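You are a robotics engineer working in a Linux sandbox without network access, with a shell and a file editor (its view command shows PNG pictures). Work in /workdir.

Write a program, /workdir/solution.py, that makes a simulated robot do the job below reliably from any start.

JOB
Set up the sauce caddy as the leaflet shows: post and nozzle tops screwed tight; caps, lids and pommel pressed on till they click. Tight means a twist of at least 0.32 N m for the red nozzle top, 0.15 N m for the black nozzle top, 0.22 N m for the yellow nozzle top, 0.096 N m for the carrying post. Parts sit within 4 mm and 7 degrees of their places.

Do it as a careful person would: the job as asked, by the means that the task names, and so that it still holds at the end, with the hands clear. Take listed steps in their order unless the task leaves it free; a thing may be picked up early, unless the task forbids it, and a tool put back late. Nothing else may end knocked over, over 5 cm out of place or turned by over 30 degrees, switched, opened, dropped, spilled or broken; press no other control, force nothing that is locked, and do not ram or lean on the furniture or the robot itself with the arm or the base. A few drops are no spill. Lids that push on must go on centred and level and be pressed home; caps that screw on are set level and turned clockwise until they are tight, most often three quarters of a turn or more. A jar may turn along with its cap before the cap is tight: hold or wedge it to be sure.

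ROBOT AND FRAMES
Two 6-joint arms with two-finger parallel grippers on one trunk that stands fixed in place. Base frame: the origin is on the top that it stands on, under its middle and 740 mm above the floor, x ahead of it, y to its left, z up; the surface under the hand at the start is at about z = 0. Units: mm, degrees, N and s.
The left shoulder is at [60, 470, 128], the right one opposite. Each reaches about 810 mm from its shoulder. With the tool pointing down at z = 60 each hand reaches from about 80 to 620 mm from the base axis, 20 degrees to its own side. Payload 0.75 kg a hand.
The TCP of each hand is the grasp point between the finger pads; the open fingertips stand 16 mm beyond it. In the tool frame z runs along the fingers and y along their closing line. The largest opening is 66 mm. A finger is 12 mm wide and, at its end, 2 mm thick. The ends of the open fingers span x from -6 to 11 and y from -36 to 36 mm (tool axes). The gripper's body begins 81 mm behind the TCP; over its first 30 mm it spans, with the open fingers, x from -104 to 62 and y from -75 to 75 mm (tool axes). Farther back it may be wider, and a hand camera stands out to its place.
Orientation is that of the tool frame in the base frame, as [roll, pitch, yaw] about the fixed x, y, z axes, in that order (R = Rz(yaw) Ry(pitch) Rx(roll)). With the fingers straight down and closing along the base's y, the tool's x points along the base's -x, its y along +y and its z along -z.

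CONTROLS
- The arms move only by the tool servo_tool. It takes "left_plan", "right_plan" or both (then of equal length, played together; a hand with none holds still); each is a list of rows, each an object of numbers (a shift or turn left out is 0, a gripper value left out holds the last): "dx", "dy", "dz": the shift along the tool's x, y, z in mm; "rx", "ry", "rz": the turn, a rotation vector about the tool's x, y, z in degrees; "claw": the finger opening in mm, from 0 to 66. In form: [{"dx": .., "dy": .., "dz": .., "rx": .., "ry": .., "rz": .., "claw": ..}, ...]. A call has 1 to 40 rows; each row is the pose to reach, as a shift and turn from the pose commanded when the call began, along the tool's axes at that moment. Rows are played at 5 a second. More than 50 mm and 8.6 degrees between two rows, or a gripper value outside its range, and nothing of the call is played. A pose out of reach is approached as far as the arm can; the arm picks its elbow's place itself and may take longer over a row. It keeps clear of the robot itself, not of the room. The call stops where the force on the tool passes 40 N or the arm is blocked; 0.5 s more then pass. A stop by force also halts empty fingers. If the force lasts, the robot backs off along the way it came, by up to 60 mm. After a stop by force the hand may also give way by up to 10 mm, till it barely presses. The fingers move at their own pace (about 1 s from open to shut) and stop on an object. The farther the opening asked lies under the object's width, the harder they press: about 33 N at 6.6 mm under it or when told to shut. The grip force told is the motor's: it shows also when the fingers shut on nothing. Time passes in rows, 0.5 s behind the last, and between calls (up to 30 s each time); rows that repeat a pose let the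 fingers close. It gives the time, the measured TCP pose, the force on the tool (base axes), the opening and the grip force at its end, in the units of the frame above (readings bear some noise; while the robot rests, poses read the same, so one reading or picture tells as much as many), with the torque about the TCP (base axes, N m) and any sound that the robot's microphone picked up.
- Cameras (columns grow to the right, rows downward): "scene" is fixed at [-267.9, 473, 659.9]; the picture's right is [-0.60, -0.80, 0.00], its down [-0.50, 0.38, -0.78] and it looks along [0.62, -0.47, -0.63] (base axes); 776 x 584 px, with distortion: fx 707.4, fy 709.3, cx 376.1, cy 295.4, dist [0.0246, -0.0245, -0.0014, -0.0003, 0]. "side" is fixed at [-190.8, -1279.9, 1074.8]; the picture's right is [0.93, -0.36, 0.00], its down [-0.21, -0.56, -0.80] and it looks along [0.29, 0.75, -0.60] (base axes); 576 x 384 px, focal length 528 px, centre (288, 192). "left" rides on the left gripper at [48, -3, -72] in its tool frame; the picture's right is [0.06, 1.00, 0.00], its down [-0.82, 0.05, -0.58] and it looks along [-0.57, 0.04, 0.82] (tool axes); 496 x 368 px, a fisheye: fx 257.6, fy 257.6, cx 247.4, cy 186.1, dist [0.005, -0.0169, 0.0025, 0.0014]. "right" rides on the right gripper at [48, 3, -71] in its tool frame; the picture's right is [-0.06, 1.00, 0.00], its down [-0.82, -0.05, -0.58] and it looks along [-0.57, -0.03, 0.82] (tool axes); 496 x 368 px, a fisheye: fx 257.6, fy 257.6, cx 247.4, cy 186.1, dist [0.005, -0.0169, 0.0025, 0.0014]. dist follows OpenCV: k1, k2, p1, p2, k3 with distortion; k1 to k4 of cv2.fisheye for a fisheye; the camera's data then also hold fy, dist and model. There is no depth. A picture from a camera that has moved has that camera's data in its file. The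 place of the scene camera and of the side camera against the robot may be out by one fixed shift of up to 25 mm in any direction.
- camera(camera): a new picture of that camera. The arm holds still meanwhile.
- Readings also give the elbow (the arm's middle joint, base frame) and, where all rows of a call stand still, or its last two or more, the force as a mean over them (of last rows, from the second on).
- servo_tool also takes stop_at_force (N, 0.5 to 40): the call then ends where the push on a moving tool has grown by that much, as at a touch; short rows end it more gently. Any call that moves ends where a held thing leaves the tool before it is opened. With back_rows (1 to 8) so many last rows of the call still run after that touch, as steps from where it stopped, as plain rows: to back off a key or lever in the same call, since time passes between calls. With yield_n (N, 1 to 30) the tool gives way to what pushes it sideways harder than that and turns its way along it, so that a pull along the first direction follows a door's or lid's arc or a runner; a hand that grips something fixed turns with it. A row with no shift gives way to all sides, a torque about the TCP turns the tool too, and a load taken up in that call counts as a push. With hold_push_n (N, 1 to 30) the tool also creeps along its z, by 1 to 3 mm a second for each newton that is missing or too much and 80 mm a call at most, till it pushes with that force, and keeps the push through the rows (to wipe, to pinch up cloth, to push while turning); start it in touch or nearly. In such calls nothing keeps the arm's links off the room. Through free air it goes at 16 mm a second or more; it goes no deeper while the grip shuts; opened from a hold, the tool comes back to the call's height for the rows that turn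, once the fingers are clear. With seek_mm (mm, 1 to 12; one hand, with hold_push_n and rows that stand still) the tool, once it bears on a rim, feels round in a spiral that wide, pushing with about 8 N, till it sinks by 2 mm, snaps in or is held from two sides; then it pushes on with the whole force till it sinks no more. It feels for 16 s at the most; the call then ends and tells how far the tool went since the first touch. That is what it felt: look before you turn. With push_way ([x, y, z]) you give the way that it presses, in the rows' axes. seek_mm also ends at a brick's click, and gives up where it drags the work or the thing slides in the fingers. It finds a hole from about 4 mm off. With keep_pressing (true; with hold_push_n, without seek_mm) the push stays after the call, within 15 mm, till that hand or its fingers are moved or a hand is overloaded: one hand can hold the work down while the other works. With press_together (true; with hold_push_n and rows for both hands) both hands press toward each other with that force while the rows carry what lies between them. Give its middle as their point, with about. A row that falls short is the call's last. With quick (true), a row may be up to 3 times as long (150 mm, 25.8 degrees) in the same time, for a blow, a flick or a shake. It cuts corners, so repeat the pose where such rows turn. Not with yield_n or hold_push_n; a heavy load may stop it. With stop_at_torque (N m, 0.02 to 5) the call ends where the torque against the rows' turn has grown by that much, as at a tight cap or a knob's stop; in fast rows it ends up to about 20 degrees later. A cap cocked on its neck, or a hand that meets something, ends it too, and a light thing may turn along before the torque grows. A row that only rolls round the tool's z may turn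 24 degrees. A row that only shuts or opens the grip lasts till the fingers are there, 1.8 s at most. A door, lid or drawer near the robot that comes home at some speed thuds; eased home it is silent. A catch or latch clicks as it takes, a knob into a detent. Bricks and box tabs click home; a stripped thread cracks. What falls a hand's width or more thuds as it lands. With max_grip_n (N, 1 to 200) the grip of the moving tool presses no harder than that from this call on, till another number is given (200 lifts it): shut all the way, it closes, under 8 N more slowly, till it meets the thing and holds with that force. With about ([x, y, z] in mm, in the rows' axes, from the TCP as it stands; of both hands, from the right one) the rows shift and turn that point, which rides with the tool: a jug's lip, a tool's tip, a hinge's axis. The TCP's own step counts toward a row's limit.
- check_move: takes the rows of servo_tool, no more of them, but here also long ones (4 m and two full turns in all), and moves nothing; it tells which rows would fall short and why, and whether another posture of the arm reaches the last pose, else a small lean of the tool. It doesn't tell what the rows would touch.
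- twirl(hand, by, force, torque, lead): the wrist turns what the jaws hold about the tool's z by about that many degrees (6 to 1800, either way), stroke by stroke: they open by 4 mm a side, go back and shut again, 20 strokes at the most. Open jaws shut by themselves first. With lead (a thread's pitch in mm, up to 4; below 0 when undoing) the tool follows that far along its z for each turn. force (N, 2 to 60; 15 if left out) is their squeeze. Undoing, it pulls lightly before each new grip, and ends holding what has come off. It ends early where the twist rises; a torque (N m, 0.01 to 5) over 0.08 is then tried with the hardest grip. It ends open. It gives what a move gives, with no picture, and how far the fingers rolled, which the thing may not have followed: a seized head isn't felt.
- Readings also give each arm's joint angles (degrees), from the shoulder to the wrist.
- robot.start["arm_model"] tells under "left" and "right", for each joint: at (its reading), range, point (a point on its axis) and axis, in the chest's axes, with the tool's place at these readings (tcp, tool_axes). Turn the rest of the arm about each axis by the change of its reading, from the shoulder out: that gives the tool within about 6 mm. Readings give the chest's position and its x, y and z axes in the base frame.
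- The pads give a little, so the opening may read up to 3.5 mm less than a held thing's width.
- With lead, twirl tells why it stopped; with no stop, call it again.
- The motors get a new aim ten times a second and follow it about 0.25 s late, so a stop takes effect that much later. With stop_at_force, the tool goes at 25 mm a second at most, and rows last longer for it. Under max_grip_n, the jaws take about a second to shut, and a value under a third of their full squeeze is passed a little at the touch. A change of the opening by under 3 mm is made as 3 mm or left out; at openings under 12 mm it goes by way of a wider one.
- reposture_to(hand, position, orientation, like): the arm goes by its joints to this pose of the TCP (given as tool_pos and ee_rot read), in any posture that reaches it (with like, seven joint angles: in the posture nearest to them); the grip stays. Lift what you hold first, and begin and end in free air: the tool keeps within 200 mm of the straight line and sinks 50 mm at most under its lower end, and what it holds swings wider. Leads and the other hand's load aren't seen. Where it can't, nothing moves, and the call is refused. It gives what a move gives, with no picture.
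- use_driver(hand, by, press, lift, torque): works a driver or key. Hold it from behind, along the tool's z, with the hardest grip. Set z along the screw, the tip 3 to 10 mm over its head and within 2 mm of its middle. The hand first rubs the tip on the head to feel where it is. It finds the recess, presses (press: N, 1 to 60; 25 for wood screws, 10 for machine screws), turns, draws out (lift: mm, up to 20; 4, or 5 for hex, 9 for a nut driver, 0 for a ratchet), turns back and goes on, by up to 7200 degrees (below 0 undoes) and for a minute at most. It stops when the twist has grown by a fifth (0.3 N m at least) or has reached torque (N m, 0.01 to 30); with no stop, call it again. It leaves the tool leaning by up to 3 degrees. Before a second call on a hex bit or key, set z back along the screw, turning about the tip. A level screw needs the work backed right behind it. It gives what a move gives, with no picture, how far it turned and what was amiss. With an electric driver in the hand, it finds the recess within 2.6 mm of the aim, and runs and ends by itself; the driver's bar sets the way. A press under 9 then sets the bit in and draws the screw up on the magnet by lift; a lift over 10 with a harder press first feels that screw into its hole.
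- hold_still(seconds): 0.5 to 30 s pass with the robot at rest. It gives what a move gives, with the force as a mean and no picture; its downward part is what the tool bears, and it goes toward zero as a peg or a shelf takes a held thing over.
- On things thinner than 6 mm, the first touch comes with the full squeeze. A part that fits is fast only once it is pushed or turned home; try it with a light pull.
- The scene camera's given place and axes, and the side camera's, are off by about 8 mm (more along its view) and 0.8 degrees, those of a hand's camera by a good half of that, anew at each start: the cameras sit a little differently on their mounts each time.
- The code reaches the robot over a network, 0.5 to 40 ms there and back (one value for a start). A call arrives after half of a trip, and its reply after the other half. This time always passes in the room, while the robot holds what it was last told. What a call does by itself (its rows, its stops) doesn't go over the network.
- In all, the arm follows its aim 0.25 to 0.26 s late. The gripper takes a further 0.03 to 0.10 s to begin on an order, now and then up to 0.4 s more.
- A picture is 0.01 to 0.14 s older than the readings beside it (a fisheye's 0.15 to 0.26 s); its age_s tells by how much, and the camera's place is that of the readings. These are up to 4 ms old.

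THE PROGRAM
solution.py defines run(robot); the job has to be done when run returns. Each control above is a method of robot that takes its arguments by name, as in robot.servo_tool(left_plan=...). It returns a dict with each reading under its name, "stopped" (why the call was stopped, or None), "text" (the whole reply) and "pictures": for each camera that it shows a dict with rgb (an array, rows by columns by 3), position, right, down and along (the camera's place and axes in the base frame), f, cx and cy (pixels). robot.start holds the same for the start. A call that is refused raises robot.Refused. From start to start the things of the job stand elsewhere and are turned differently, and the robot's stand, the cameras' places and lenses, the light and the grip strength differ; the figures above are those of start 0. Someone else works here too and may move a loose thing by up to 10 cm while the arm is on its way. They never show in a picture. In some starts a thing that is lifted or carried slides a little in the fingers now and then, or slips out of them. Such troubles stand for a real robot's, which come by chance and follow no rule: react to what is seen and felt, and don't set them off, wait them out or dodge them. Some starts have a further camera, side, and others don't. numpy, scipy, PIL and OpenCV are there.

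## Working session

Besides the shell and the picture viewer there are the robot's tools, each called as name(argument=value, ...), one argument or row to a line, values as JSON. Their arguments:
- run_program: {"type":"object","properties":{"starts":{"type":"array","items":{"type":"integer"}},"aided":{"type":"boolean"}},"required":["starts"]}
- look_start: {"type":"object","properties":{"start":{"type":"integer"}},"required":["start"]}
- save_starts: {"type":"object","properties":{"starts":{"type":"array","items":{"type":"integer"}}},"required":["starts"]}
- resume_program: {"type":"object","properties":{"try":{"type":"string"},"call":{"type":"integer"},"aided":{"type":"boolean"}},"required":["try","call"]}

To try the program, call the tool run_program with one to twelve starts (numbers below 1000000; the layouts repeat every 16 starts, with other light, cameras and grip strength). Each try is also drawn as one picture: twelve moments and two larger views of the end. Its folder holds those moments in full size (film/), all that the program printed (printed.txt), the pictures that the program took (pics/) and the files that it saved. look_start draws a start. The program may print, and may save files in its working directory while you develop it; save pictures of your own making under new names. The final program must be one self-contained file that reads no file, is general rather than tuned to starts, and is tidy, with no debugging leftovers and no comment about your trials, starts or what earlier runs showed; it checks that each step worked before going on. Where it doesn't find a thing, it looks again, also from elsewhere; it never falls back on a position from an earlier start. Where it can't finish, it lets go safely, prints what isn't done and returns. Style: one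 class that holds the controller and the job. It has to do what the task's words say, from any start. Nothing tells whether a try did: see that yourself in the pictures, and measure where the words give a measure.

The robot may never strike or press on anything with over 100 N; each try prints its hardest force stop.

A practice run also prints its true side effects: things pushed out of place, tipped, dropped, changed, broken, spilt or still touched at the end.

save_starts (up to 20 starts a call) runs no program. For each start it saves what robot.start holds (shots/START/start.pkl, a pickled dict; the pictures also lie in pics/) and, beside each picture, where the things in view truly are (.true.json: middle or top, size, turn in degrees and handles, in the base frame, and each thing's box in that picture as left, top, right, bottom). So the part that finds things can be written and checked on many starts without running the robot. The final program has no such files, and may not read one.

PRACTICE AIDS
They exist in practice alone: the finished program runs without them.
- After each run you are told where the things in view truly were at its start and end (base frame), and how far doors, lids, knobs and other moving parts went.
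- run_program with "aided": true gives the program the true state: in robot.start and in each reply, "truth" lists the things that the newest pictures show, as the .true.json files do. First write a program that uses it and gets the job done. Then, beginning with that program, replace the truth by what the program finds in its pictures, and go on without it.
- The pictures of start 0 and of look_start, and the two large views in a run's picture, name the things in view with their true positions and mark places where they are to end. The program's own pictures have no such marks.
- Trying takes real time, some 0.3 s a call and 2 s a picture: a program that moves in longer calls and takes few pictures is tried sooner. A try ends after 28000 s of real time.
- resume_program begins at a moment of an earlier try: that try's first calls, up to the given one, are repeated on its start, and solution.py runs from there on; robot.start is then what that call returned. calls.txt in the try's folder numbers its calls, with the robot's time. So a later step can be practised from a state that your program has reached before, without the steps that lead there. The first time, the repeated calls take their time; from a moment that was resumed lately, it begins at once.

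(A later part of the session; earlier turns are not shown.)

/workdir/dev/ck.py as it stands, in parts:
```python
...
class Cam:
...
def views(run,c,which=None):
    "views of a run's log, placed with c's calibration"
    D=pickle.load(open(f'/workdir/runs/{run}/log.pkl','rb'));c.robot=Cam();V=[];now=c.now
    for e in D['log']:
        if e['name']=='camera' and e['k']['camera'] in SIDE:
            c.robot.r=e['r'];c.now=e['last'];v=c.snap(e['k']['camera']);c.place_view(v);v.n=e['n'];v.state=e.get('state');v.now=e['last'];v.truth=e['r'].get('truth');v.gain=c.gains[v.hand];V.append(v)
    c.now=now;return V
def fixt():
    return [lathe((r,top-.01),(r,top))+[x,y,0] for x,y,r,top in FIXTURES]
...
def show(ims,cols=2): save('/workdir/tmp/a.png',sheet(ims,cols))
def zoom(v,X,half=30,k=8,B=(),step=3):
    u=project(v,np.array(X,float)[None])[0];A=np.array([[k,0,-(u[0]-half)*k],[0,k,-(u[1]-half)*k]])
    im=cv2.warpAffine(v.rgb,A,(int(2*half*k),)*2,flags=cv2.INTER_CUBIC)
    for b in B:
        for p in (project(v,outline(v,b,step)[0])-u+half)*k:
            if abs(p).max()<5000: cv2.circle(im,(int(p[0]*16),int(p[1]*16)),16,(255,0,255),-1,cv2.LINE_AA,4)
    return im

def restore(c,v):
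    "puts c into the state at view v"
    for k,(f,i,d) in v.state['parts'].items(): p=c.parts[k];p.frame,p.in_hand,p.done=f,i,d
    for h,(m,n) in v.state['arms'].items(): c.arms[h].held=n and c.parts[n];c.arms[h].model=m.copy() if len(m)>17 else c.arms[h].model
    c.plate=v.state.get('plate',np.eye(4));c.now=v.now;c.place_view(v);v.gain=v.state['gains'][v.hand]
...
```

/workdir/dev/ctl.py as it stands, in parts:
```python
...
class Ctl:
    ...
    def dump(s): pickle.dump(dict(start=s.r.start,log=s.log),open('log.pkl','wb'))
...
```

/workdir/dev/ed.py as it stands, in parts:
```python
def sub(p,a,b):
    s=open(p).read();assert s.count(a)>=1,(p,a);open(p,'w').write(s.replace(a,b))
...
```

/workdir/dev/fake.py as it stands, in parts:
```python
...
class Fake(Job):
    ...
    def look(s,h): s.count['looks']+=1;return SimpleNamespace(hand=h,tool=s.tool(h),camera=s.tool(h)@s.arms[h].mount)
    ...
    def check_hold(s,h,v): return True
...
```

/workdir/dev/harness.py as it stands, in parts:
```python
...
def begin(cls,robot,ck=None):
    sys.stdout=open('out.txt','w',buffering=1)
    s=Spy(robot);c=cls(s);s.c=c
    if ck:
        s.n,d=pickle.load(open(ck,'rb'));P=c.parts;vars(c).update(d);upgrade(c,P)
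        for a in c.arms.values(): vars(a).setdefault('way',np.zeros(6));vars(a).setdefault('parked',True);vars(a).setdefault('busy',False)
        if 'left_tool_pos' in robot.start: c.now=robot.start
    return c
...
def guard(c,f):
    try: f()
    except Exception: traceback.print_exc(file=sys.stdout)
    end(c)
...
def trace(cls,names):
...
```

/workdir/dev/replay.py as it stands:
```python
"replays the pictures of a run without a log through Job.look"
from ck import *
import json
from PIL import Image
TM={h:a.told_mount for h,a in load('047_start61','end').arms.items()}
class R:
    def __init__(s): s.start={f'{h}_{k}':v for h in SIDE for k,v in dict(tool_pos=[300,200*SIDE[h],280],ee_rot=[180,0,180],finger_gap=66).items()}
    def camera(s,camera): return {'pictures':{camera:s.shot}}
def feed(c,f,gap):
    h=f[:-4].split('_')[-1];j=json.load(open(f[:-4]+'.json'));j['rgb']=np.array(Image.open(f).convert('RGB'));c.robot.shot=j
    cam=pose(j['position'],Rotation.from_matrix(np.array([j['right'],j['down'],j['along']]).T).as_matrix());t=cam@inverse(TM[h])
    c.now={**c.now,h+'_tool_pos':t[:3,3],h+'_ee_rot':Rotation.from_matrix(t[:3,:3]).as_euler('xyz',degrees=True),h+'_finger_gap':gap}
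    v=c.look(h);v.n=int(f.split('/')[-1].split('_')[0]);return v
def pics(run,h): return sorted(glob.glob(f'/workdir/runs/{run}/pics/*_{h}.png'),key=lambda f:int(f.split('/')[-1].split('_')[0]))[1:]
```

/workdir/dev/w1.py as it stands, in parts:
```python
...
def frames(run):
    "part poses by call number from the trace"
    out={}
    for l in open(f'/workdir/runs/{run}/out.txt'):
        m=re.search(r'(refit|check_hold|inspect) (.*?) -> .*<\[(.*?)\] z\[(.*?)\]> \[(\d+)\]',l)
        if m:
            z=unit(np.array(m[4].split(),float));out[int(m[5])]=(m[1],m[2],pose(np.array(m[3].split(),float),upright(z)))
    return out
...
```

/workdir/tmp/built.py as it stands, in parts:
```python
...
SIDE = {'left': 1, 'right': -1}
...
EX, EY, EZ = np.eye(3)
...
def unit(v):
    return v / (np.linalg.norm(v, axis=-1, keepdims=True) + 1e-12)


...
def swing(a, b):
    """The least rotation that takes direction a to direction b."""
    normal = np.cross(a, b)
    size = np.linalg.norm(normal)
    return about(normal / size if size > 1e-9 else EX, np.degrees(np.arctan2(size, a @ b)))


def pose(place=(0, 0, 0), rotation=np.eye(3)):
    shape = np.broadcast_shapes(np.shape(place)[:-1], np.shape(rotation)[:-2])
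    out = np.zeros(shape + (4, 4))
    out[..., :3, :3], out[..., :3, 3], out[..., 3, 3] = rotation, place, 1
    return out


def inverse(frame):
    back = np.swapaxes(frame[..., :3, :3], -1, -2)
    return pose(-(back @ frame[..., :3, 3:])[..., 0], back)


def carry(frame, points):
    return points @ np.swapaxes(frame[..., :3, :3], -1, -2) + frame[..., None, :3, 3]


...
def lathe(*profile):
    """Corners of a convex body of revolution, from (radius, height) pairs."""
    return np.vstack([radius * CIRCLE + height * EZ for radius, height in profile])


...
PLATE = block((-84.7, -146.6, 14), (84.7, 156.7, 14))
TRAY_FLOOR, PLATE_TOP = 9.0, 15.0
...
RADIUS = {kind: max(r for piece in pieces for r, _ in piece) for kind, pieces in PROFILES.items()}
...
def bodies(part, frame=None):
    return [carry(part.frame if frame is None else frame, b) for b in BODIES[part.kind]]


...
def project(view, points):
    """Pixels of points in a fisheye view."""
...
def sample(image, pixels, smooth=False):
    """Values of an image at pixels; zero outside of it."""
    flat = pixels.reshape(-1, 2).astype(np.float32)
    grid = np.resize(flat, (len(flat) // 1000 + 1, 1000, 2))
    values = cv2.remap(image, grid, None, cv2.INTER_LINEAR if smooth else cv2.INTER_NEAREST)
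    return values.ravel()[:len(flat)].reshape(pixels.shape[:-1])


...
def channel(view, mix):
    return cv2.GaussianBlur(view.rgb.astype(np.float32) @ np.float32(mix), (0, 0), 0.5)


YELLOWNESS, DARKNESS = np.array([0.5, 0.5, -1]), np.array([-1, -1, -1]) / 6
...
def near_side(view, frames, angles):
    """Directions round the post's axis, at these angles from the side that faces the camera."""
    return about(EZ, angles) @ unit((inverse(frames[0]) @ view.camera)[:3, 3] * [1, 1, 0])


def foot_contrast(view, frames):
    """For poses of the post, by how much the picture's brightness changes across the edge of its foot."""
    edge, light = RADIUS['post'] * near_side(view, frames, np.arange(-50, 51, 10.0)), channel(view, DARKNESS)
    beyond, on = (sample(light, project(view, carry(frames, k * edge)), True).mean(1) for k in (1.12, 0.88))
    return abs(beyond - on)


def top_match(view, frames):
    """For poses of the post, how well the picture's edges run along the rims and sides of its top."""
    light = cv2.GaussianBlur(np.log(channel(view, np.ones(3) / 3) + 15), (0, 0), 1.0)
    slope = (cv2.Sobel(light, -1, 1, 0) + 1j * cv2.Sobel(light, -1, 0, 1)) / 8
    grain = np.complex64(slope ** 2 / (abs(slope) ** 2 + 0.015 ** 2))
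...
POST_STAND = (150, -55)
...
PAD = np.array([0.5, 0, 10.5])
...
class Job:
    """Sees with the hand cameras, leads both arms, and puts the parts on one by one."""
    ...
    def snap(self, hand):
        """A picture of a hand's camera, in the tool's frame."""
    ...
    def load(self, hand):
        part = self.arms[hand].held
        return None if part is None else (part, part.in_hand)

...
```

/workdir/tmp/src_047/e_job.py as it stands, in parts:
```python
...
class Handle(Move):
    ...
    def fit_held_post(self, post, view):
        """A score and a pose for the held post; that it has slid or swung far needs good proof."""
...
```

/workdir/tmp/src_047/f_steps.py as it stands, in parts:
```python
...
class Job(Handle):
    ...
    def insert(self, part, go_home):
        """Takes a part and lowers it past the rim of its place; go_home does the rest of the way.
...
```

```bash
cd /workdir/dev && export OMP_NUM_THREADS=1 OPENBLAS_NUM_THREADS=1 && cat > t93.py <<'E'
"held-post views of run 047 (logged) and 048 (replayed)"
from replay import *
part=int(sys.argv[1]);OUT=[]
def slim(v): return SimpleNamespace(**{a:b for a,b in vars(v).items() if a not in('state','now','truth')})
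if part==0:
  for k in range(61,73):
    run=f'047_start{k}';c=load(run,'end');D=pickle.load(open(f'/workdir/runs/{run}/log.pkl','rb'));c.robot=Cam()
    for e in D['log']:
        if e['name']=='camera' and e['state']['arms'][e['k']['camera']][1]=='post':
            c.robot.r=e['r'];c.now=e['last'];v=c.snap(e['k']['camera']);v.state=e['state'];v.now=e['last'];restore(c,v)
            OUT.append((f'47_{k}:{e["n"]}',slim(v),c.parts['post'].in_hand))
else:
  for k in range(73,85):
    run=f'048_start{k}'
    def shut(f):
        im=np.array(Image.open(f).convert('RGB')).mean(-1);return max(np.median(im[165:180,205:215]),np.median(im[165:180,277:287]))<70 and np.median(im[200:260,238:250])>45 and max(np.median(im[190:230,200:208]),np.median(im[190:230,285:293]))<70
    for h in SIDE:
        F=pics(run,h);c=None
        def tool(f):
            j=json.load(open(f[:-4]+'.json'));return pose(j['position'],Rotation.from_matrix(np.array([j['right'],j['down'],j['along']]).T).as_matrix())@inverse(TM[h])
        T=np.array([tool(f) for f in F]);P=T[:,:3,3];d=np.diff(P,axis=0)
        # the lift: up ~30 at a grip ~128 high
        lifts=[i+1 for i in range(1,len(d)-1) if 110<P[i,2]<150 and 15<d[i,2]<40 and np.hypot(*d[i,:2])<12 and 20<np.hypot(*d[i-1,:2])<48 and 120<np.hypot(*d[i+1,:2])<200]
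        if not lifts: continue
        c=Job(R());p=c.parts['post'];held=False
        for i,f in enumerate(F):
            if i in lifts:
                g=pose(-PAD)@inverse(v.tool)@p.stand;g=pose(rotation=swing(g[:3,2],unit(g[:3,2]*[1,0,1])))@g;g[1,3]=0;g=pose((0,0,0))@g
                g=pose(rotation=g[:3,:3])@pose(-108*EZ);p.in_hand=pose(PAD)@g;c.arms[h].held=p;held=True;i0=i
            elif held and i>i0+1 and (np.hypot(*(P[i]-P[i0+1])[:2])>40 or int(f.split('/')[-1].split('_')[0])-v.n>14):
                held=False;p.in_hand=None;c.arms[h].held=None
                if i>lifts[-1]: break
            v=feed(c,f,16.5 if held else 40 if i+1 in lifts or i+2 in lifts else 66)
            if held:
                OUT.append((f'48_{k}:{v.n}',slim(v),p.in_hand.copy()))
                if (v.tool@p.in_hand)[2,3]>50 or i==i0: c.check_hold(h,v)
pickle.dump(OUT,open(f'../tmp/posts3_{part}.pkl','wb'));print([o[0] for o in OUT])
E
(python t93.py 0 & python t93.py 1; wait)
```

```text
['47_61:117', '47_61:119', '47_61:129', '47_62:89', '47_62:91', '47_62:96', '47_63:135', '47_63:137', '47_63:147', '47_64:110', '47_64:112', '47_64:118', '47_65:130', '47_65:132', '47_65:138', '47_66:154', '47_66:156', '47_66:161', '47_67:123', '47_67:125', '47_67:132', '47_68:146', '47_68:148', '47_68:158', '47_69:82', '47_69:84', '47_69:94', '47_70:120', '47_70:122', '47_70:128', '47_71:52', '47_71:54', '47_71:61', '47_71:71', '47_72:135', '47_72:137', '47_72:147']
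   hold post 0.67
   hold post 0.75
   hold post 0.67
   hold post 0.81
   hold post 0.74
   hold post 0.78
   hold post 0.86
   hold post 0.92
   hold post 0.89
   hold post 0.84
   hold post 0.9
   hold post 0.87
   hold post 0.8
   hold post 0.68
   hold post 0.75
   hold post 0.78
   hold post 0.78
   hold post 0.54
   hold post 0.63
   hold post 0.72
   hold post 0.8
   hold post 0.53
   hold post 0.72
   hold post 0.41
   hold post 0.52
   hold post 0.67
   hold post 0.77
   hold post 0.45
   hold post 0.69
   hold post 0.56
   hold post 0.64
   hold post 0.51
   hold post 0.6
   hold post 0.7
   hold post 0.69
   hold post 0.47
   hold post 0.63
   hold post 0.65
   hold post 0.85
['48_73:123', '48_73:125', '48_73:133', '48_73:136', '48_73:142', '48_73:153', '48_73:158', '48_73:169', '48_73:177', '48_73:182', '48_73:193', '48_73:203', '48_73:212', '48_73:217', '48_73:258', '48_73:260', '48_73:267', '48_73:270', '48_73:276', '48_73:281', '48_74:163', '48_74:165', '48_74:174', '48_75:104', '48_75:106', '48_75:117', '48_76:130', '48_76:133', '48_76:143', '48_77:141', '48_77:143', '48_77:152', '48_78:137', '48_78:139', '48_78:150', '48_79:171', '48_79:173', '48_79:181', '48_80:134', '48_80:136', '48_80:147', '48_81:157', '48_81:159', '48_81:166', '48_82:157', '48_82:159', '48_82:169', '48_83:148', '48_83:150', '48_83:158', '48_84:159', '48_84:162', '48_84:171']
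```

```bash
cd /workdir/dev && export OMP_NUM_THREADS=1 OPENBLAS_NUM_THREADS=1 && cat > t94.py <<'E'
from ck import *
import e_job
c=load('047_start61','end');p=c.parts['post'];ims=[]
for q in c.parts.values(): q.frame=None
P=[o for k in(0,1) for o in pickle.load(open(f'../tmp/posts3_{k}.pkl','rb'))];S=[]
for i,(name,v,old) in enumerate(P):
    f=v.tool@old
    if f[2,3]<30 and np.hypot(*f[:2,3])<20:
        hi=P[i-1][1];row=[]
        for w in(hi,v):
            fr=w.tool@old;d=near_side(w,fr[None],np.arange(-80,81,2.0))
            X=carry(fr,(9*d[None]+np.arange(-25,60,.4)[:,None,None]*EZ).reshape(-1,3)).reshape(-1,len(d),3)
            im=cv2.remap(w.rgb,project(w,X).astype(np.float32),None,cv2.INTER_CUBIC);im[62,:8]=im[112,:8]=(255,0,255);row.append(im)
        im=np.hstack(row+[0*row[0][:,:6]]);im=cv2.resize(im,None,fx=1.35,fy=1.35);cv2.putText(im,name,(2,12),0,.5,(0,255,0),1);ims.append(im)
show(ims,8)
E
python t94.py
```

```text
(no output)
```

View /workdir/tmp/a.png

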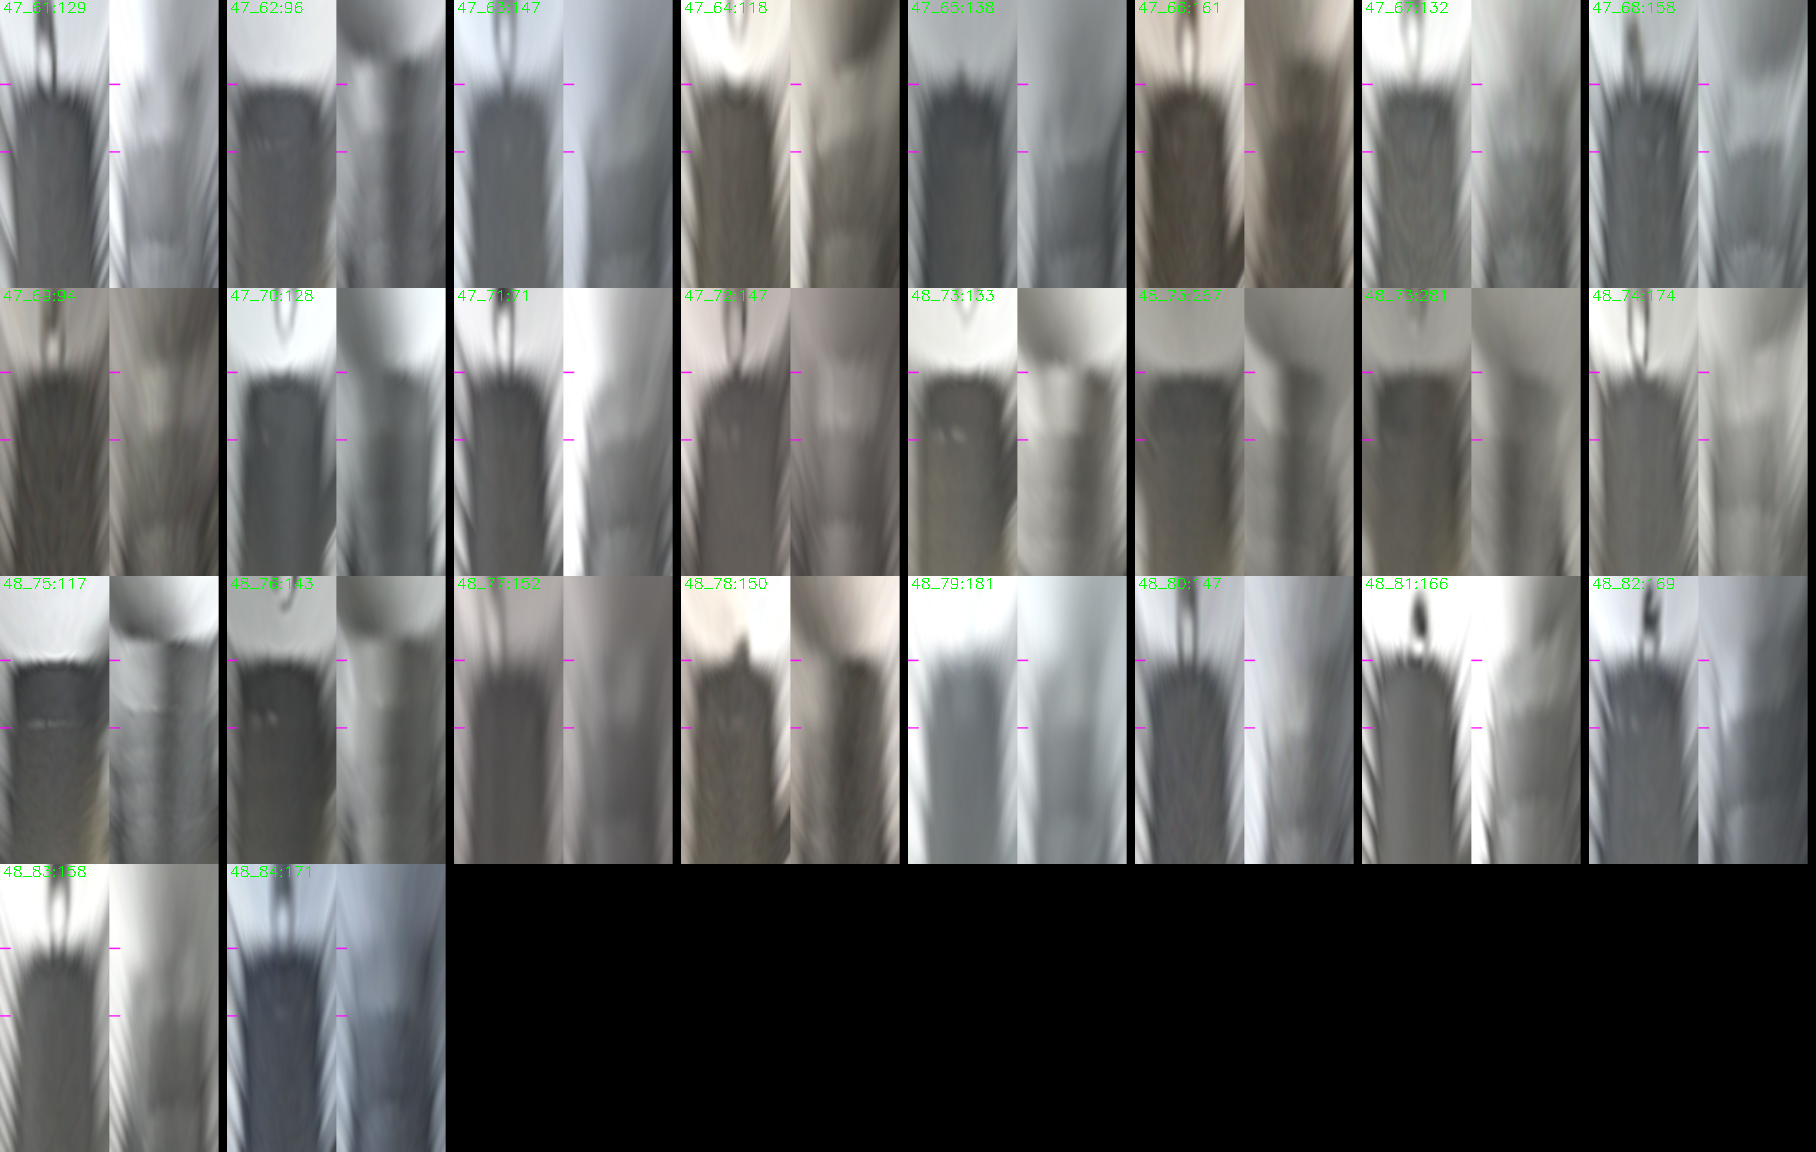

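```bash
cd /workdir/dev && export OMP_NUM_THREADS=1 OPENBLAS_NUM_THREADS=1 && cat > t95.py <<'E'
from ck import *
import e_job
c=load('047_start61','end');p=c.parts['post']
for q in c.parts.values(): q.frame=None
P=[o for k in('posts3_0','posts3_1','posts2','posts') for o in pickle.load(open(f'../tmp/{k}.pkl','rb'))]
P=[o for o in P if (o[1].tool@o[2])[2,3]<30 and np.hypot(*(o[1].tool@o[2])[:2,3])<20 or o[0] in('044_51:201','044_51:193')][int(sys.argv[1])::2]
plain=e_job.foot_contrast
def none(v,f): return np.zeros(len(f))
def both(v,f): return plain(v,f)+plain(v,f@pose(18.5*EZ))
for name,v,old in P:
    c.arms[v.hand].held=p;row=f'{name:11} {(v.tool@old)[:3,3]!s:20}'
    for m in(plain,none,both):
        e_job.foot_contrast=m;p.in_hand=old;s,f=c.fit_held_post(p,v);row+=f' | {s:.2f} {np.hypot(*f[:2,3]):4.1f} z{f[2,3]:3.0f}'
    print(row)
E
(python t95.py 0 > /tmp/a0 & python t95.py 1 > /tmp/a1; wait); sort /tmp/a0 /tmp/a1
```

```text
042_46:105  [ 1.4  2.  21.8]     | 0.72  6.4 z 22 | 0.72  0.6 z 22 | 0.72  0.8 z 22
042_48:122  [ 0.4 -0.1 19.5]     | 0.69  4.6 z 20 | 0.69  0.5 z 20 | 0.69  0.6 z 20
043_33:138  [ 1.3 -0.1 20.6]     | 0.69  3.9 z 22 | 0.69  3.9 z 22 | 0.69  3.9 z 22
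043_35:128  [ 0.7 -0.6 20. ]     | 0.79  3.5 z 21 | 0.79  3.5 z 21 | 0.79  0.8 z 21
043_36:139  [ 0.6  0.2 18.3]     | 0.70  3.5 z 22 | 0.70  0.2 z 22 | 0.70  0.2 z 22
043_37:93   [-0.4 -1.  19. ]     | 0.69  4.1 z 23 | 0.69  1.6 z 23 | 0.69  4.1 z 23
043_38:132  [ 1.   1.4 19.8]     | 0.55  1.4 z 21 | 0.55  0.7 z 21 | 0.55  1.1 z 21
043_39:71   [ 0.7 -0.2 19.3]     | 0.61  0.6 z 20 | 0.61  0.9 z 20 | 0.61  0.6 z 20
043_40:111  [ 1.1  2.4 19.9]     | 0.49  0.5 z 20 | 0.49  1.1 z 20 | 0.49  0.5 z 20
043_41:122  [-0.3  0.5 20.8]     | 0.81  1.3 z 21 | 0.81  0.6 z 21 | 0.81  0.9 z 21
043_42:151  [ 0.3  0.6 20.2]     | 0.64  4.7 z 20 | 0.64  0.2 z 20 | 0.64  0.5 z 20
043_43:114  [-0.6  1.4 19.3]     | 0.69  1.1 z 19 | 0.69  0.8 z 19 | 0.69  1.1 z 19
043_44:111  [-0.3  0.3 20.5]     | 0.66  0.4 z 20 | 0.66  0.4 z 20 | 0.66  0.4 z 20
044_51:193  [-0.5  0.  31.5]     | 0.47 39.3 z  9 | 0.47 39.7 z 10 | 0.47 39.3 z  9
044_51:201  [-0.5  0.  31.5]     | 0.44 29.7 z 36 | 0.44 27.9 z 35 | 0.44 29.3 z 36
046_33:48   [ 1.5 -0.9 19.2]     | 0.58  4.2 z 20 | 0.58  0.7 z 20 | 0.58  4.2 z 20
046_34:70   [ 0.6 -0.3 21.2]     | 0.82  4.2 z 22 | 0.82  3.8 z 22 | 0.82  4.2 z 22
046_35:49   [-0.6  0.9 22.2]     | 0.74  2.7 z 23 | 0.74  2.7 z 23 | 0.74  2.7 z 23
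046_37:62   [ 0.3  1.  19.6]     | 0.58  4.4 z 19 | 0.58  0.4 z 19 | 0.58  0.8 z 19
046_38:120  [ 2.2  5.7 17.4]     | 0.72  7.2 z 17 | 0.72  6.3 z 17 | 0.72  1.1 z 17
046_38:52   [ 0.8  1.1 21.3]     | 0.76  1.1 z 21 | 0.76  0.2 z 21 | 0.76  0.6 z 21
046_39:50   [-0.2  0.3 19.7]     | 0.65  0.2 z 20 | 0.65  0.2 z 20 | 0.65  0.2 z 20
046_40:62   [ 1.3 -0.3 20.1]     | 0.62  3.8 z 20 | 0.62  1.0 z 20 | 0.62  1.0 z 20
046_41:51   [ 0.7  1.2 21.8]     | 0.75  0.1 z 22 | 0.75  5.3 z 22 | 0.75  0.1 z 22
046_51:49   [ 0.7  0.2 20.2]     | 0.83  0.7 z 21 | 0.83  3.2 z 21 | 0.83  0.9 z 21
47_61:129   [ 0.7  0.9 18.2]     | 0.59  3.8 z 18 | 0.59  0.9 z 18 | 0.59  0.9 z 18
47_62:96    [ 0.1  1.8 21. ]     | 0.69  0.5 z 21 | 0.69  0.9 z 21 | 0.69  0.5 z 21
47_63:147   [-0.4  1.1 22.6]     | 0.68  4.2 z 23 | 0.68  0.3 z 22 | 0.68  0.4 z 22
47_64:118   [ 0.6  0.  21.8]     | 0.72  3.8 z 22 | 0.72  0.4 z 22 | 0.72  0.4 z 22
47_65:138   [-0.3  0.9 20.2]     | 0.65  4.2 z 21 | 0.65  0.2 z 21 | 0.65  0.2 z 21
47_66:161   [ 0.2  0.6 23.6]     | 0.68  0.5 z 20 | 0.68  4.1 z 20 | 0.68  0.5 z 20
47_67:132   [-0.3  0.2 18.8]     | 0.58  0.6 z 19 | 0.58  0.3 z 19 | 0.58  0.3 z 19
47_68:158   [-0.3  0.6 21.6]     | 0.71  3.0 z 22 | 0.71  0.8 z 22 | 0.71  0.8 z 22
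47_69:94    [-0.   0.  20.5]     | 0.64  3.2 z 21 | 0.64  0.5 z 21 | 0.64  0.5 z 21
47_70:128   [-0.3  0.3 21.1]     | 0.72  0.5 z 21 | 0.72  2.4 z 21 | 0.72  0.5 z 21
47_71:71    [-0.2  1.7 22.8]     | 0.62  3.3 z 23 | 0.62  2.6 z 23 | 0.62  0.7 z 23
47_72:147   [ 0.2 -0.2 18.7]     | 0.59  3.4 z 21 | 0.59  0.5 z 21 | 0.59  0.5 z 21
48_73:133   [ 0.1  0.6 19.6]     | 0.77  7.5 z 20 | 0.77  0.6 z 20 | 0.77  6.0 z 20
48_73:267   [ 0.1 -0.8 20.2]     | 0.76  6.9 z 21 | 0.76  1.5 z 20 | 0.76  1.5 z 20
48_73:281   [ 0.6 -2.  20.8]     | 0.74  2.3 z 21 | 0.74  1.9 z 21 | 0.74  1.9 z 21
48_74:174   [ 0.8 -0.3 18.9]     | 0.64  3.7 z 19 | 0.64  0.8 z 19 | 0.64  0.5 z 19
48_75:117   [ 0.8  1.7 20.4]     | 0.76  4.5 z 21 | 0.76  0.9 z 21 | 0.76  1.2 z 21
48_76:143   [ 0.5  1.1 21.1]     | 0.69  1.5 z 21 | 0.69  0.7 z 21 | 0.69  0.7 z 21
48_77:152   [ 0.6 -0.6 19.1]     | 0.57  4.3 z 20 | 0.57  3.9 z 20 | 0.57  3.9 z 20
48_78:150   [-0.   0.4 21.5]     | 0.89  0.5 z 22 | 0.89  0.5 z 21 | 0.89  0.5 z 21
48_79:181   [ 0.1  0.6 22.1]     | 0.67  0.5 z 22 | 0.67  0.8 z 22 | 0.67  0.5 z 22
48_80:147   [-0.2  1.  22.5]     | 0.81  3.6 z 22 | 0.81  2.8 z 22 | 0.81  0.5 z 22
48_81:166   [ 0.8  0.8 22.6]     | 0.66  3.7 z 23 | 0.66  3.3 z 23 | 0.66  0.8 z 23
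48_82:169   [ 1.1  0.5 20.6]     | 0.68  4.3 z 21 | 0.68  0.6 z 21 | 0.68  0.6 z 21
48_83:158   [-0.7  0.6 20.3]     | 0.59  3.5 z 20 | 0.59  0.3 z 20 | 0.59  0.3 z 20
48_84:171   [-0.1 -0.3 22.4]     | 0.77  3.9 z 22 | 0.77  0.5 z 22 | 0.77  0.4 z 22
```

```bash
cd /workdir/dev && export OMP_NUM_THREADS=1 OPENBLAS_NUM_THREADS=1 && cat > t96.py <<'E'
from ck import *
import e_job
c=load('047_start61','end');p=c.parts['post']
for q in c.parts.values(): q.frame=None
P=[o for k in('posts3_0','posts3_1','posts2','posts') for o in pickle.load(open(f'../tmp/{k}.pkl','rb'))][int(sys.argv[1])::2];O=[]
def grab(v,f): grab.f=f;return np.zeros(len(f))
e_job.foot_contrast=grab
for name,v,old in P:
    c.arms[v.hand].held=p;p.in_hand=old;s,f=c.fit_held_post(p,v);O.append((name,v,old,s,grab.f))
pickle.dump(O,open(f'../tmp/t96_{sys.argv[1]}.pkl','wb'))
E
(python t96.py 0 & python t96.py 1; wait); cat > t97.py <<'E'
from ck import *
O=sorted(pickle.load(open('../tmp/t96_0.pkl','rb'))+pickle.load(open('../tmp/t96_1.pkl','rb')),key=lambda o:o[0])
sw=np.arange(-6,6.1,.2)
def con(view,frames,z,per,span=50):
    edge,light=9*near_side(view,frames,np.arange(-span,span+1,10.0)),channel(view,DARKNESS)
    b,o=(sample(light,project(view,carry(frames,k*edge+z*EZ)),True) for k in(1.12,.88))
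    return abs(b-o).mean(1) if per else abs((b-o).mean(1))
M={'plain':lambda v,f:con(v,f,0,0),'per':lambda v,f:con(v,f,0,1),'both':lambda v,f:con(v,f,0,0)+con(v,f,18.5,0),'both_per':lambda v,f:con(v,f,0,1)+con(v,f,18.5,1),
 'both_per17':lambda v,f:con(v,f,0,1)+con(v,f,17,1),'both_per20':lambda v,f:con(v,f,0,1)+con(v,f,20,1),'2seam':lambda v,f:con(v,f,0,1)+2*con(v,f,18.5,1)}
low,high,peg={m:[] for m in M},{m:[] for m in M},{m:[] for m in M}
for name,v,old,s,F in O:
    f0=v.tool@old;far=np.hypot(*f0[:2,3])>50
    r={m:F[(g(v,F)-abs(sw)).argmax()] for m,g in M.items()}
    for m in M:
        if far: peg[m].append(np.hypot(*(r[m][:2,3]-POST_STAND)))
        elif f0[2,3]<30: low[m].append(np.hypot(*r[m][:2,3]))
        elif f0[2,3]>60: high[m].append(np.hypot(*(r[m]-r['plain'])[:2,3]))
for m in M: print(f'{m:11} low',len(low[m]),np.sort(low[m])[-9:],f'med {np.median(low[m]):.1f}','| high diff',len(high[m]),np.sort(high[m])[-5:],'| peg',np.percentile(peg[m],[50,75,90]))
E
python t97.py
```

```text
plain       low 49 [4.3 4.4 4.5 4.6 4.7 6.4 6.9 7.2 7.5] med 3.5 | high diff 48 [0. 0. 0. 0. 0.] | peg [2.7 3.8 4.5]
per         low 49 [4.1 4.2 4.2 4.2 4.2 4.3 4.3 4.6 6.8] med 1.0 | high diff 48 [0. 0. 0. 0. 0.] | peg [2.4 3.  4.3]
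both        low 49 [1.5 1.9 2.7 3.9 3.9 4.1 4.2 4.2 6. ] med 0.6 | high diff 48 [0.4 3.7 4.1 4.9 5.6] | peg [2.7 4.4 5.5]
both_per    low 49 [0.9 0.9 1.  1.  1.1 1.1 1.5 1.9 2.7] med 0.6 | high diff 48 [0.4 0.4 3.7 4.5 5.6] | peg [2.4 3.3 5.3]
both_per17  low 49 [0.9 1.  1.  1.1 1.1 1.2 1.5 1.9 2.7] med 0.5 | high diff 48 [0.4 3.4 4.1 4.1 4.1] | peg [2.4 3.9 5. ]
both_per20  low 49 [1.1 1.1 1.1 1.1 1.1 1.3 1.8 1.9 2.7] med 0.6 | high diff 48 [4.6 4.7 5.1 5.9 8.3] | peg [2.3 3.1 4.8]
2seam       low 49 [ 6.9  7.4  7.5  7.6  7.8  7.9  8.2  8.6 11.6] med 0.7 | high diff 48 [ 9.6 10.  10.4 10.7 10.8] | peg [4.4 5.4 7.8]
```

```bash
cd /workdir/dev && export OMP_NUM_THREADS=1 OPENBLAS_NUM_THREADS=1 && python - <<'E'
import re
s=open('t97.py').read()
a=s.index("M={");b=s.index("low,high")
s=s[:a]+"M={'plain':lambda v,f:con(v,f,0,0)}\nfor w in(.4,.5,.6,.7,.8,.9):\n  for z in(17.5,18.5): M[f'w{w} z{z}']=lambda v,f,w=w,z=z:con(v,f,0,1)+w*con(v,f,z,1)\n"+s[b:]
open('t98.py','w').write(s)
E
python t98.py
```

```text
plain       low 49 [4.3 4.4 4.5 4.6 4.7 6.4 6.9 7.2 7.5] med 3.5 | high diff 48 [0. 0. 0. 0. 0.] | peg [2.7 3.8 4.5]
w0.4 z17.5  low 49 [1.9 2.7 3.5 3.6 3.9 3.9 4.2 4.3 6.8] med 0.6 | high diff 48 [0.  0.  0.  0.4 0.4] | peg [2.4 3.  4.4]
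w0.4 z18.5  low 49 [1.9 2.7 3.5 3.6 3.9 3.9 4.2 4.3 6.8] med 0.6 | high diff 48 [0.  0.  0.4 0.4 0.4] | peg [2.4 3.  4.4]
w0.5 z17.5  low 49 [1.5 1.9 2.7 3.5 3.6 3.9 3.9 4.2 6.8] med 0.6 | high diff 48 [0.  0.  0.4 0.4 0.4] | peg [2.4 3.  4.4]
w0.5 z18.5  low 49 [1.8 1.9 2.7 3.5 3.6 3.9 3.9 4.2 6.8] med 0.6 | high diff 48 [0.  0.  0.4 0.4 0.4] | peg [2.4 3.  4.4]
w0.6 z17.5  low 49 [1.5 1.9 2.7 3.5 3.6 3.9 3.9 4.2 6.8] med 0.6 | high diff 48 [0.  0.  0.4 0.4 0.4] | peg [2.4 3.  4.6]
w0.6 z18.5  low 49 [1.5 1.9 2.7 3.5 3.6 3.9 3.9 4.2 6.8] med 0.6 | high diff 48 [0.  0.  0.4 0.4 0.4] | peg [2.4 3.  4.4]
w0.7 z17.5  low 49 [1.1 1.5 1.9 2.7 3.5 3.6 3.9 4.2 6.8] med 0.6 | high diff 48 [0.  0.4 0.4 0.4 0.4] | peg [2.4 3.  4.7]
w0.7 z18.5  low 49 [1.1 1.3 1.5 1.9 2.7 3.5 3.6 3.9 6.8] med 0.6 | high diff 48 [0.  0.  0.4 0.4 0.4] | peg [2.4 3.  4.4]
w0.8 z17.5  low 49 [1.1 1.1 1.5 1.9 2.7 3.5 3.6 3.9 6.8] med 0.6 | high diff 48 [0.4 0.4 0.4 0.4 0.4] | peg [2.4 3.1 5. ]
w0.8 z18.5  low 49 [1.1 1.1 1.3 1.5 1.9 2.7 3.5 3.6 3.9] med 0.6 | high diff 48 [0.  0.  0.4 0.4 0.4] | peg [2.4 3.  4.6]
w0.9 z17.5  low 49 [0.9 1.  1.  1.  1.1 1.1 1.5 1.9 2.7] med 0.5 | high diff 48 [0.4 0.4 0.4 0.4 0.4] | peg [2.4 3.1 5. ]
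w0.9 z18.5  low 49 [1.  1.  1.1 1.1 1.5 1.9 2.7 3.6 3.9] med 0.6 | high diff 48 [0.  0.4 0.4 0.4 0.4] | peg [2.4 3.3 5.3]
```

```bash
cd /workdir/dev && export OMP_NUM_THREADS=1 OPENBLAS_NUM_THREADS=1 && cat ed.py && cat > e92.py <<'E'
from ed import *
sub(V,'''    """For poses of the post, by how much the picture's brightness changes across the edge of its foot."""
    edge, light = RADIUS['post'] * near_side(view, frames, np.arange(-50, 51, 10.0)), channel(view, DARKNESS)
    beyond, on = (sample(light, project(view, carry(frames, k * edge)), True).mean(1) for k in (1.12, 0.88))
    return abs(beyond - on)
''','''    """For poses of the post, by how much the picture's brightness changes across the edge of its foot.

    Close over the plate that edge is faint, so there the seam above it counts as well.
    """
    edge, light = RADIUS['post'] * near_side(view, frames, np.arange(-50, 51, 10.0)), channel(view, DARKNESS)
    heights = np.array([0, 18] if frames[0, 2, 3] < PLATE_TOP + 12 else [0])[:, None, None]
    beyond, on = (sample(light, project(view, carry(frames[:, None], k * edge + heights * EZ)), True)
                  for k in (1.12, 0.88))
    return abs(beyond - on).mean(2).sum(1)
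''')
E
python e92.py && cat >> t97.py <<'E'
import e_job
d=[np.hypot(*F[(e_job.foot_contrast(v,F)-abs(sw)).argmax()][:2,3]) for name,v,old,s,F in O if (v.tool@old)[2,3]<30 and np.hypot(*(v.tool@old)[:2,3])<50];print(np.sort(d)[-8:])
E
python t97.py | tail -1
cat > t99.py <<'E'
from replay import *
c=Job(R());p=c.parts['post']
for h in('left','right'):
  for f in pics('048_start73',h):
    n=int(f.split('/')[-1].split('_')[0])
    if n>(19 if h=='left' else 133): break
    if n==123:
        g=pose(-PAD)@inverse(v.tool)@p.stand;g=pose(rotation=swing(g[:3,2],unit(g[:3,2]*[1,0,1])))@g;g[1,3]=0;p.in_hand=pose(PAD)@g;c.arms[h].held=p
    v=feed(c,f,16.5 if n>=123 else 40 if n in(117,119) else 66)
    if n>=123: c.check_hold(h,v)
c.arms['right'].parked=False
d={k:v for k,v in vars(c).items() if k!='robot'};pickle.dump((113,d),open('../tmp/ck_73.pkl','wb'))
E
python t99.py
cat > ../solution.py <<'E'
import sys; sys.path[:0]=['/workdir/src','/workdir/dev']
from f_steps import *
from harness import *
def run(robot):
    class X(Job):
        def fetch(s,part,place,leans):
            a=(s.tool('right')@part.in_hand)[:3,:3];return 'right',pose(place,swing(a[:,2],EZ)@a)
        def lower(s,hand,tool,heights,step=5):
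            part=s.arms[hand].held;foot=part.in_hand[:3,3];print('  aim',(tool@part.in_hand)[:3,3],'hover',(s.tool(hand)@part.in_hand)[:3,3])
            for height in heights:
                miss=Job.lower(s,hand,tool,[height],step);f=s.tool(hand)@part.in_hand
                v=s.look(hand);sc,g=s.fit_held_post(part,v)
                print('  stage',height,'miss',miss,'foot',f[:3,3],'axis',f[:2,2]*57.3,'F',s.now[hand+'_force'],'seen',g[:3,3],g[:2,2]*57.3,round(sc,2))
                if miss[2]>height+3: break
            return miss
        def sink(s,hand,tool):
            r=Job.sink(s,hand,tool);print('SINK',r);s.k=getattr(s,'k',0)+1
            return r and s.k>2
    c=begin(trace(X,'check_hold'),robot,'/workdir/tmp/ck_73.pkl')
    c.arms['right'].adrift=True
    guard(c,lambda:c.insert(c.parts['post'],c.sink))
E
```

```text
def sub(p,a,b):
    s=open(p).read();assert s.count(a)>=1,(p,a);open(p,'w').write(s.replace(a,b))
def between(p,a,b,new):
    s=open(p).read();i=s.index(a);j=s.index(b,i) if b else len(s);open(p,'w').write(s[:i]+new+s[j:])
G,V,S,M,H,J=['/workdir/src/'+f for f in('a_geo.py','b_vision.py','c_sense.py','d_move.py','e_job.py','f_steps.py')]
[0.9 1.  1.  1.1 1.1 1.5 1.9 2.7]
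   hold post 0.64
   hold post 0.77
   hold post 0.77
```

resume_program(
  try="048_start73",
  call=113,
  aided=false,
)

```text
start 73: the program ran to its end; ended at 271 s after 92 calls; force stops 0; side effects: caddy post is still touched; picture: runs/049_start73/film.png
truly, at the start (base frame, mm): red squeeze bottle middle [408.0, 342.0, 66.0], turned 178.0 degrees; black squeeze bottle middle [434.0, 444.0, 57.0], turned -15.0 degrees; yellow squeeze bottle middle [89.0, 269.0, 57.0], turned 154.0 degrees; green relish pot middle [407.0, -225.0, 31.0], turned -90.0 degrees; relish spoon middle [427.0, 110.0, 60.0], turned -90.0 degrees; orange relish pot middle [227.0, -225.0, 31.0], turned -90.0 degrees; relish spoon middle [427.0, 60.0, 60.0], turned -90.0 degrees; blue relish pot middle [323.0, -244.0, 31.0], turned 83.0 degrees; relish spoon middle [427.0, 10.0, 60.0], turned -90.0 degrees; red nozzle top middle [401.0, 205.0, 31.0], turned -17.0 degrees; red tip cap middle [146.0, 223.0, 7.0], turned -85.0 degrees; black nozzle top middle [224.0, 286.0, 31.0], turned -91.0 degrees; black tip cap middle [323.0, 411.0, 7.0], turned -5.0 degrees; yellow nozzle top middle [329.0, 221.0, 31.0], turned -97.0 degrees; yellow tip cap middle [453.0, 178.0, 16.0], turned 174.0 degrees; green pot lid middle [225.0, -313.0, 15.0], turned 52.0 degrees
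truly, at the end (base frame, mm): red squeeze bottle middle [408.0, 342.0, 66.0], turned 178.0 degrees; black squeeze bottle middle [434.0, 444.0, 57.0], turned -15.0 degrees; yellow squeeze bottle middle [89.0, 269.0, 57.0], turned 154.0 degrees; green relish pot middle [407.0, -225.0, 31.0], turned -90.0 degrees; relish spoon middle [427.0, 110.0, 60.0], turned -90.0 degrees; orange relish pot middle [227.0, -225.0, 31.0], turned -90.0 degrees; relish spoon middle [427.0, 60.0, 60.0], turned -90.0 degrees; blue relish pot middle [323.0, -244.0, 31.0], turned 83.0 degrees; relish spoon middle [427.0, 10.0, 60.0], turned -90.0 degrees; red nozzle top middle [401.0, 205.0, 31.0], turned -17.0 degrees; red tip cap middle [138.0, -60.0, 9.0], turned 53.0 degrees; black nozzle top middle [224.0, 286.0, 31.0], turned -91.0 degrees; black tip cap middle [109.0, -135.0, 9.0], turned 94.0 degrees; yellow nozzle top middle [329.0, 221.0, 31.0], turned -97.0 degrees; yellow tip cap middle [453.0, 176.0, 16.0], turned -96.0 degrees; green pot lid middle [225.0, -313.0, 15.0], turned 52.0 degrees
```

```bash
cd /workdir && cp tmp/solution_048.py solution.py && grep -v "hold post" runs/049_start73/out.txt | cut -c1-190
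```

```text
check_hold right -> True <[ 23.6   0.2 118.9] z[-11.1  -0.1 -56.2]> [116]
  aim [-0. -0. 18.] hover [ 0.5  0.  34.6]
  stage 8 miss [ 3.1  4.9 12.3] foot [ 3.1  4.9 30.3] axis [-0.5 -1. ] F [4.7, 9.3, 11.1] seen [ 1.4  0.9 30.4] [0.4 1. ] 0.77
   entered [0. 0. 0.] [ 0.5  0.  16.6] [ 3.1  4.9 12.3]
check_hold right -> True <[ 26.3  -0.2 118.3] z[-12.5   0.1 -55.9]> [124]
  aim [-0.8 -0.  18. ] hover [-0.6  0.6 33.1]
  stage 8 miss [ 0.5  2.2 12.4] foot [-0.3  2.2 30.4] axis [ 0.1 -0.6] F [1.4, 3.8, 7.7] seen [-0.7  1.  30.6] [ 0.3 -0. ] 0.78
   entered [-0.8  0.   0. ] [-0.6  0.6 15.1] [ 0.5  2.2 12.4]
check_hold right -> True <[ 27.9  -0.3 117.8] z[-13.2   0.2 -55.8]> [131]
  aim [-0.  -2.5 18. ] hover [-1.7 -1.9 32.4]
  stage 8 miss [ 1.6  3.6 12.4] foot [ 1.6  1.1 30.4] axis [-0.4 -0.6] F [4.3, 8.7, 10.1] seen [ 0.4 -0.7 30.6] [0.5 0.5] 0.74
   entered [ 0.  -2.5  0. ] [-1.7 -1.9 14.4] [ 1.6  3.6 12.4]
check_hold right -> True <[ 30.2  -0.1 117. ] z[-14.5   0.  -55.4]> [142]
  aim [ 2.5 -0.8 18. ] hover [ 3.  -0.9 32.8]
  stage 8 miss [ 2.2  3.5 12.6] foot [ 4.7  2.6 30.6] axis [-0.3 -0.9] F [4.6, 9.2, 10.5] seen [ 3.2 -0.8 31.1] [0.8 1. ] 0.85
   entered [ 2.5 -0.8  0. ] [ 3.  -0.9 14.8] [ 2.2  3.5 12.6]
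check_hold right -> True <[ 32.9  -0.3 115.8] z[-16.1   0.1 -55. ]> [149]
  aim [ 0.   2.5 18. ] hover [-0.2  2.6 33.2]
  stage 8 miss [ 1.   3.1 12.7] foot [ 1.   5.6 30.7] axis [-0.3 -0.6] F [2.3, 4.6, 9.2] seen [-0.3  2.7 31.1] [0.7 1.1] 0.88
   entered [0.  2.5 0. ] [-0.2  2.6 15.2] [ 1.   3.1 12.7]
check_hold right -> True <[ 35.9  -0.4 114.6] z[-17.7   0.2 -54.5]> [155]
  aim [ 0.8 -3.3 18. ] hover [ 0.6 -3.8 33.8]
  stage 8 miss [ 1.6  1.3 12.9] foot [ 2.4 -2.  30.9] axis [-0.1 -0.9] F [6.0, 12.0, 4.2] seen [ 1.6 -3.4 31.1] [ 0.5 -0.2] 0.86
   entered [ 0.8 -3.3  0. ] [ 0.6 -3.8 15.8] [ 1.6  1.3 12.9]
check_hold right -> True <[ 37.3  -0.3 114. ] z[-18.5   0.1 -54.2]> [161]
  aim [-3.3  0.8 18. ] hover [-3.6  1.2 36.3]
  stage 8 miss [ 1.5  5.2 13. ] foot [-1.8  6.  31. ] axis [-0.4 -0.8] F [3.4, 6.6, 11.7] seen [-4.5  0.8 31.2] [1.2 2.1] 0.84
   entered [-3.3  0.8  0. ] [-3.6  1.2 18.3] [ 1.5  5.2 13. ]
check_hold right -> True <[ 41.3  -0.3 112.5] z[-20.8   0.1 -53.4]> [167]
  aim [ 2.5  2.5 18. ] hover [ 3.   2.2 32.6]
  stage 8 miss [ 4.3  5.4 12.9] foot [ 6.8  7.9 30.9] axis [-0.8 -1.2] F [2.3, 6.0, 9.4] seen [ 3.4  2.3 29.3] [1.2 1.9] 0.68
   entered [2.5 2.5 0. ] [ 3.   2.2 14.6] [ 4.3  5.4 12.9]
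check_hold right -> True <[ 47.3   0.  109.9] z[-24.4  -0.1 -51.8]> [175]
  aim [-3.3 -2.5 18. ] hover [-1.6 -3.2 34.7]
  stage 8 miss [ 1.6  4.  13.5] foot [-1.7  1.5 31.5] axis [-0.3 -0.8] F [0.4, 2.1, 9.8] seen [-3.3 -1.3 31.6] [0.5 0.6] 0.77
   entered [-3.3 -2.5  0. ] [-1.6 -3.2 16.7] [ 1.6  4.  13.5]
check_hold right -> True <[ 49.7   0.2 108.7] z[-25.9  -0.3 -51.1]> [186]
  aim [-0.8  4.2 18. ] hover [-0.8  3.9 36.4]
  stage 8 miss [ 3.5  5.4 13.4] foot [ 2.7  9.6 31.4] axis [-0.6 -1.4] F [2.2, 7.2, 10.4] seen [-1.4  3.4 31.5] [1.8 2. ] 0.82
   entered [-0.8  4.2  0. ] [-0.8  3.9 18.4] [ 3.5  5.4 13.4]
check_hold right -> True <[ 54.9   0.8 105.9] z[-29.   -0.7 -49.4]> [192]
  aim [ 3.3 -2.5 18. ] hover [ 3.8 -3.1 33.2]
  stage 8 miss [ 2.3  2.5 13.7] foot [ 5.6  0.  31.7] axis [-0.5 -0.7] F [0.4, 2.3, 8.5] seen [ 3.8 -2.6 31.6] [0.2 0.3] 0.67
   entered [ 3.3 -2.5  0. ] [ 3.8 -3.1 15.2] [ 2.3  2.5 13.7]
check_hold right -> True <[ 57.5   1.  104.5] z[-30.5  -0.8 -48.5]> [199]
  aim [-4.2 -0.8 18. ] hover [-3.7 -1.3 34.2]
  stage 8 miss [ 1.   4.3 13.6] foot [-3.2  3.4 31.6] axis [-0.2 -0.9] F [0.8, 2.9, 8.4] seen [-10.7  -9.4  32.3] [3.7 5.8] 0.8
   entered [-4.2 -0.8  0. ] [-3.7 -1.3 16.2] [ 1.   4.3 13.6]
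Traceback (most recent call last):
  File "/workdir/dev/harness.py", line 35, in guard
    try: f()
         ~^^
  File "solution.py", line 21, in <lambda>
    guard(c,lambda:c.insert(c.parts['post'],c.sink))
                   ~~~~~~~~^^^^^^^^^^^^^^^^^^^^^^^^
  File "/workdir/src/f_steps.py", line 100, in insert
    raise Trouble(f'the {part.name} does not go in')
d_move.Trouble: the post does not go in
MARK end call 205 t=271.4
```

```bash
cd /workdir/dev && export OMP_NUM_THREADS=1 OPENBLAS_NUM_THREADS=1 && cat > t100.py <<'E'
from ck import *
c=load('049_start73','end');p=c.parts['post'];ims=[]
V=views('049_start73',c)
for v in V[:6]:
    restore(c,v);s,f=c.fit_held_post(p,v)
    B=[carry(f,lathe((9,0),(9,.01))),carry(f,lathe((9,18),(9,18.01))),lathe((3,15),(3,26.5))]
    im=zoom(v,carry(f,0*EZ[None])[0],32,6,B,2);cv2.putText(im,str(v.n),(5,20),0,.6,(0,255,0),2);ims.append(im)
for v in V[:2]:
    restore(c,v);s,f=c.fit_held_post(p,v)
    im=zoom(v,carry(f,150*EZ[None])[0],64,3,bodies(p,f),5);ims.append(im)
    im=zoom(v,(0,0,15),96,2,fixt()+[PLATE],5);ims.append(im)
show(ims,5)
E
python t100.py
```

```text
(no output)
```

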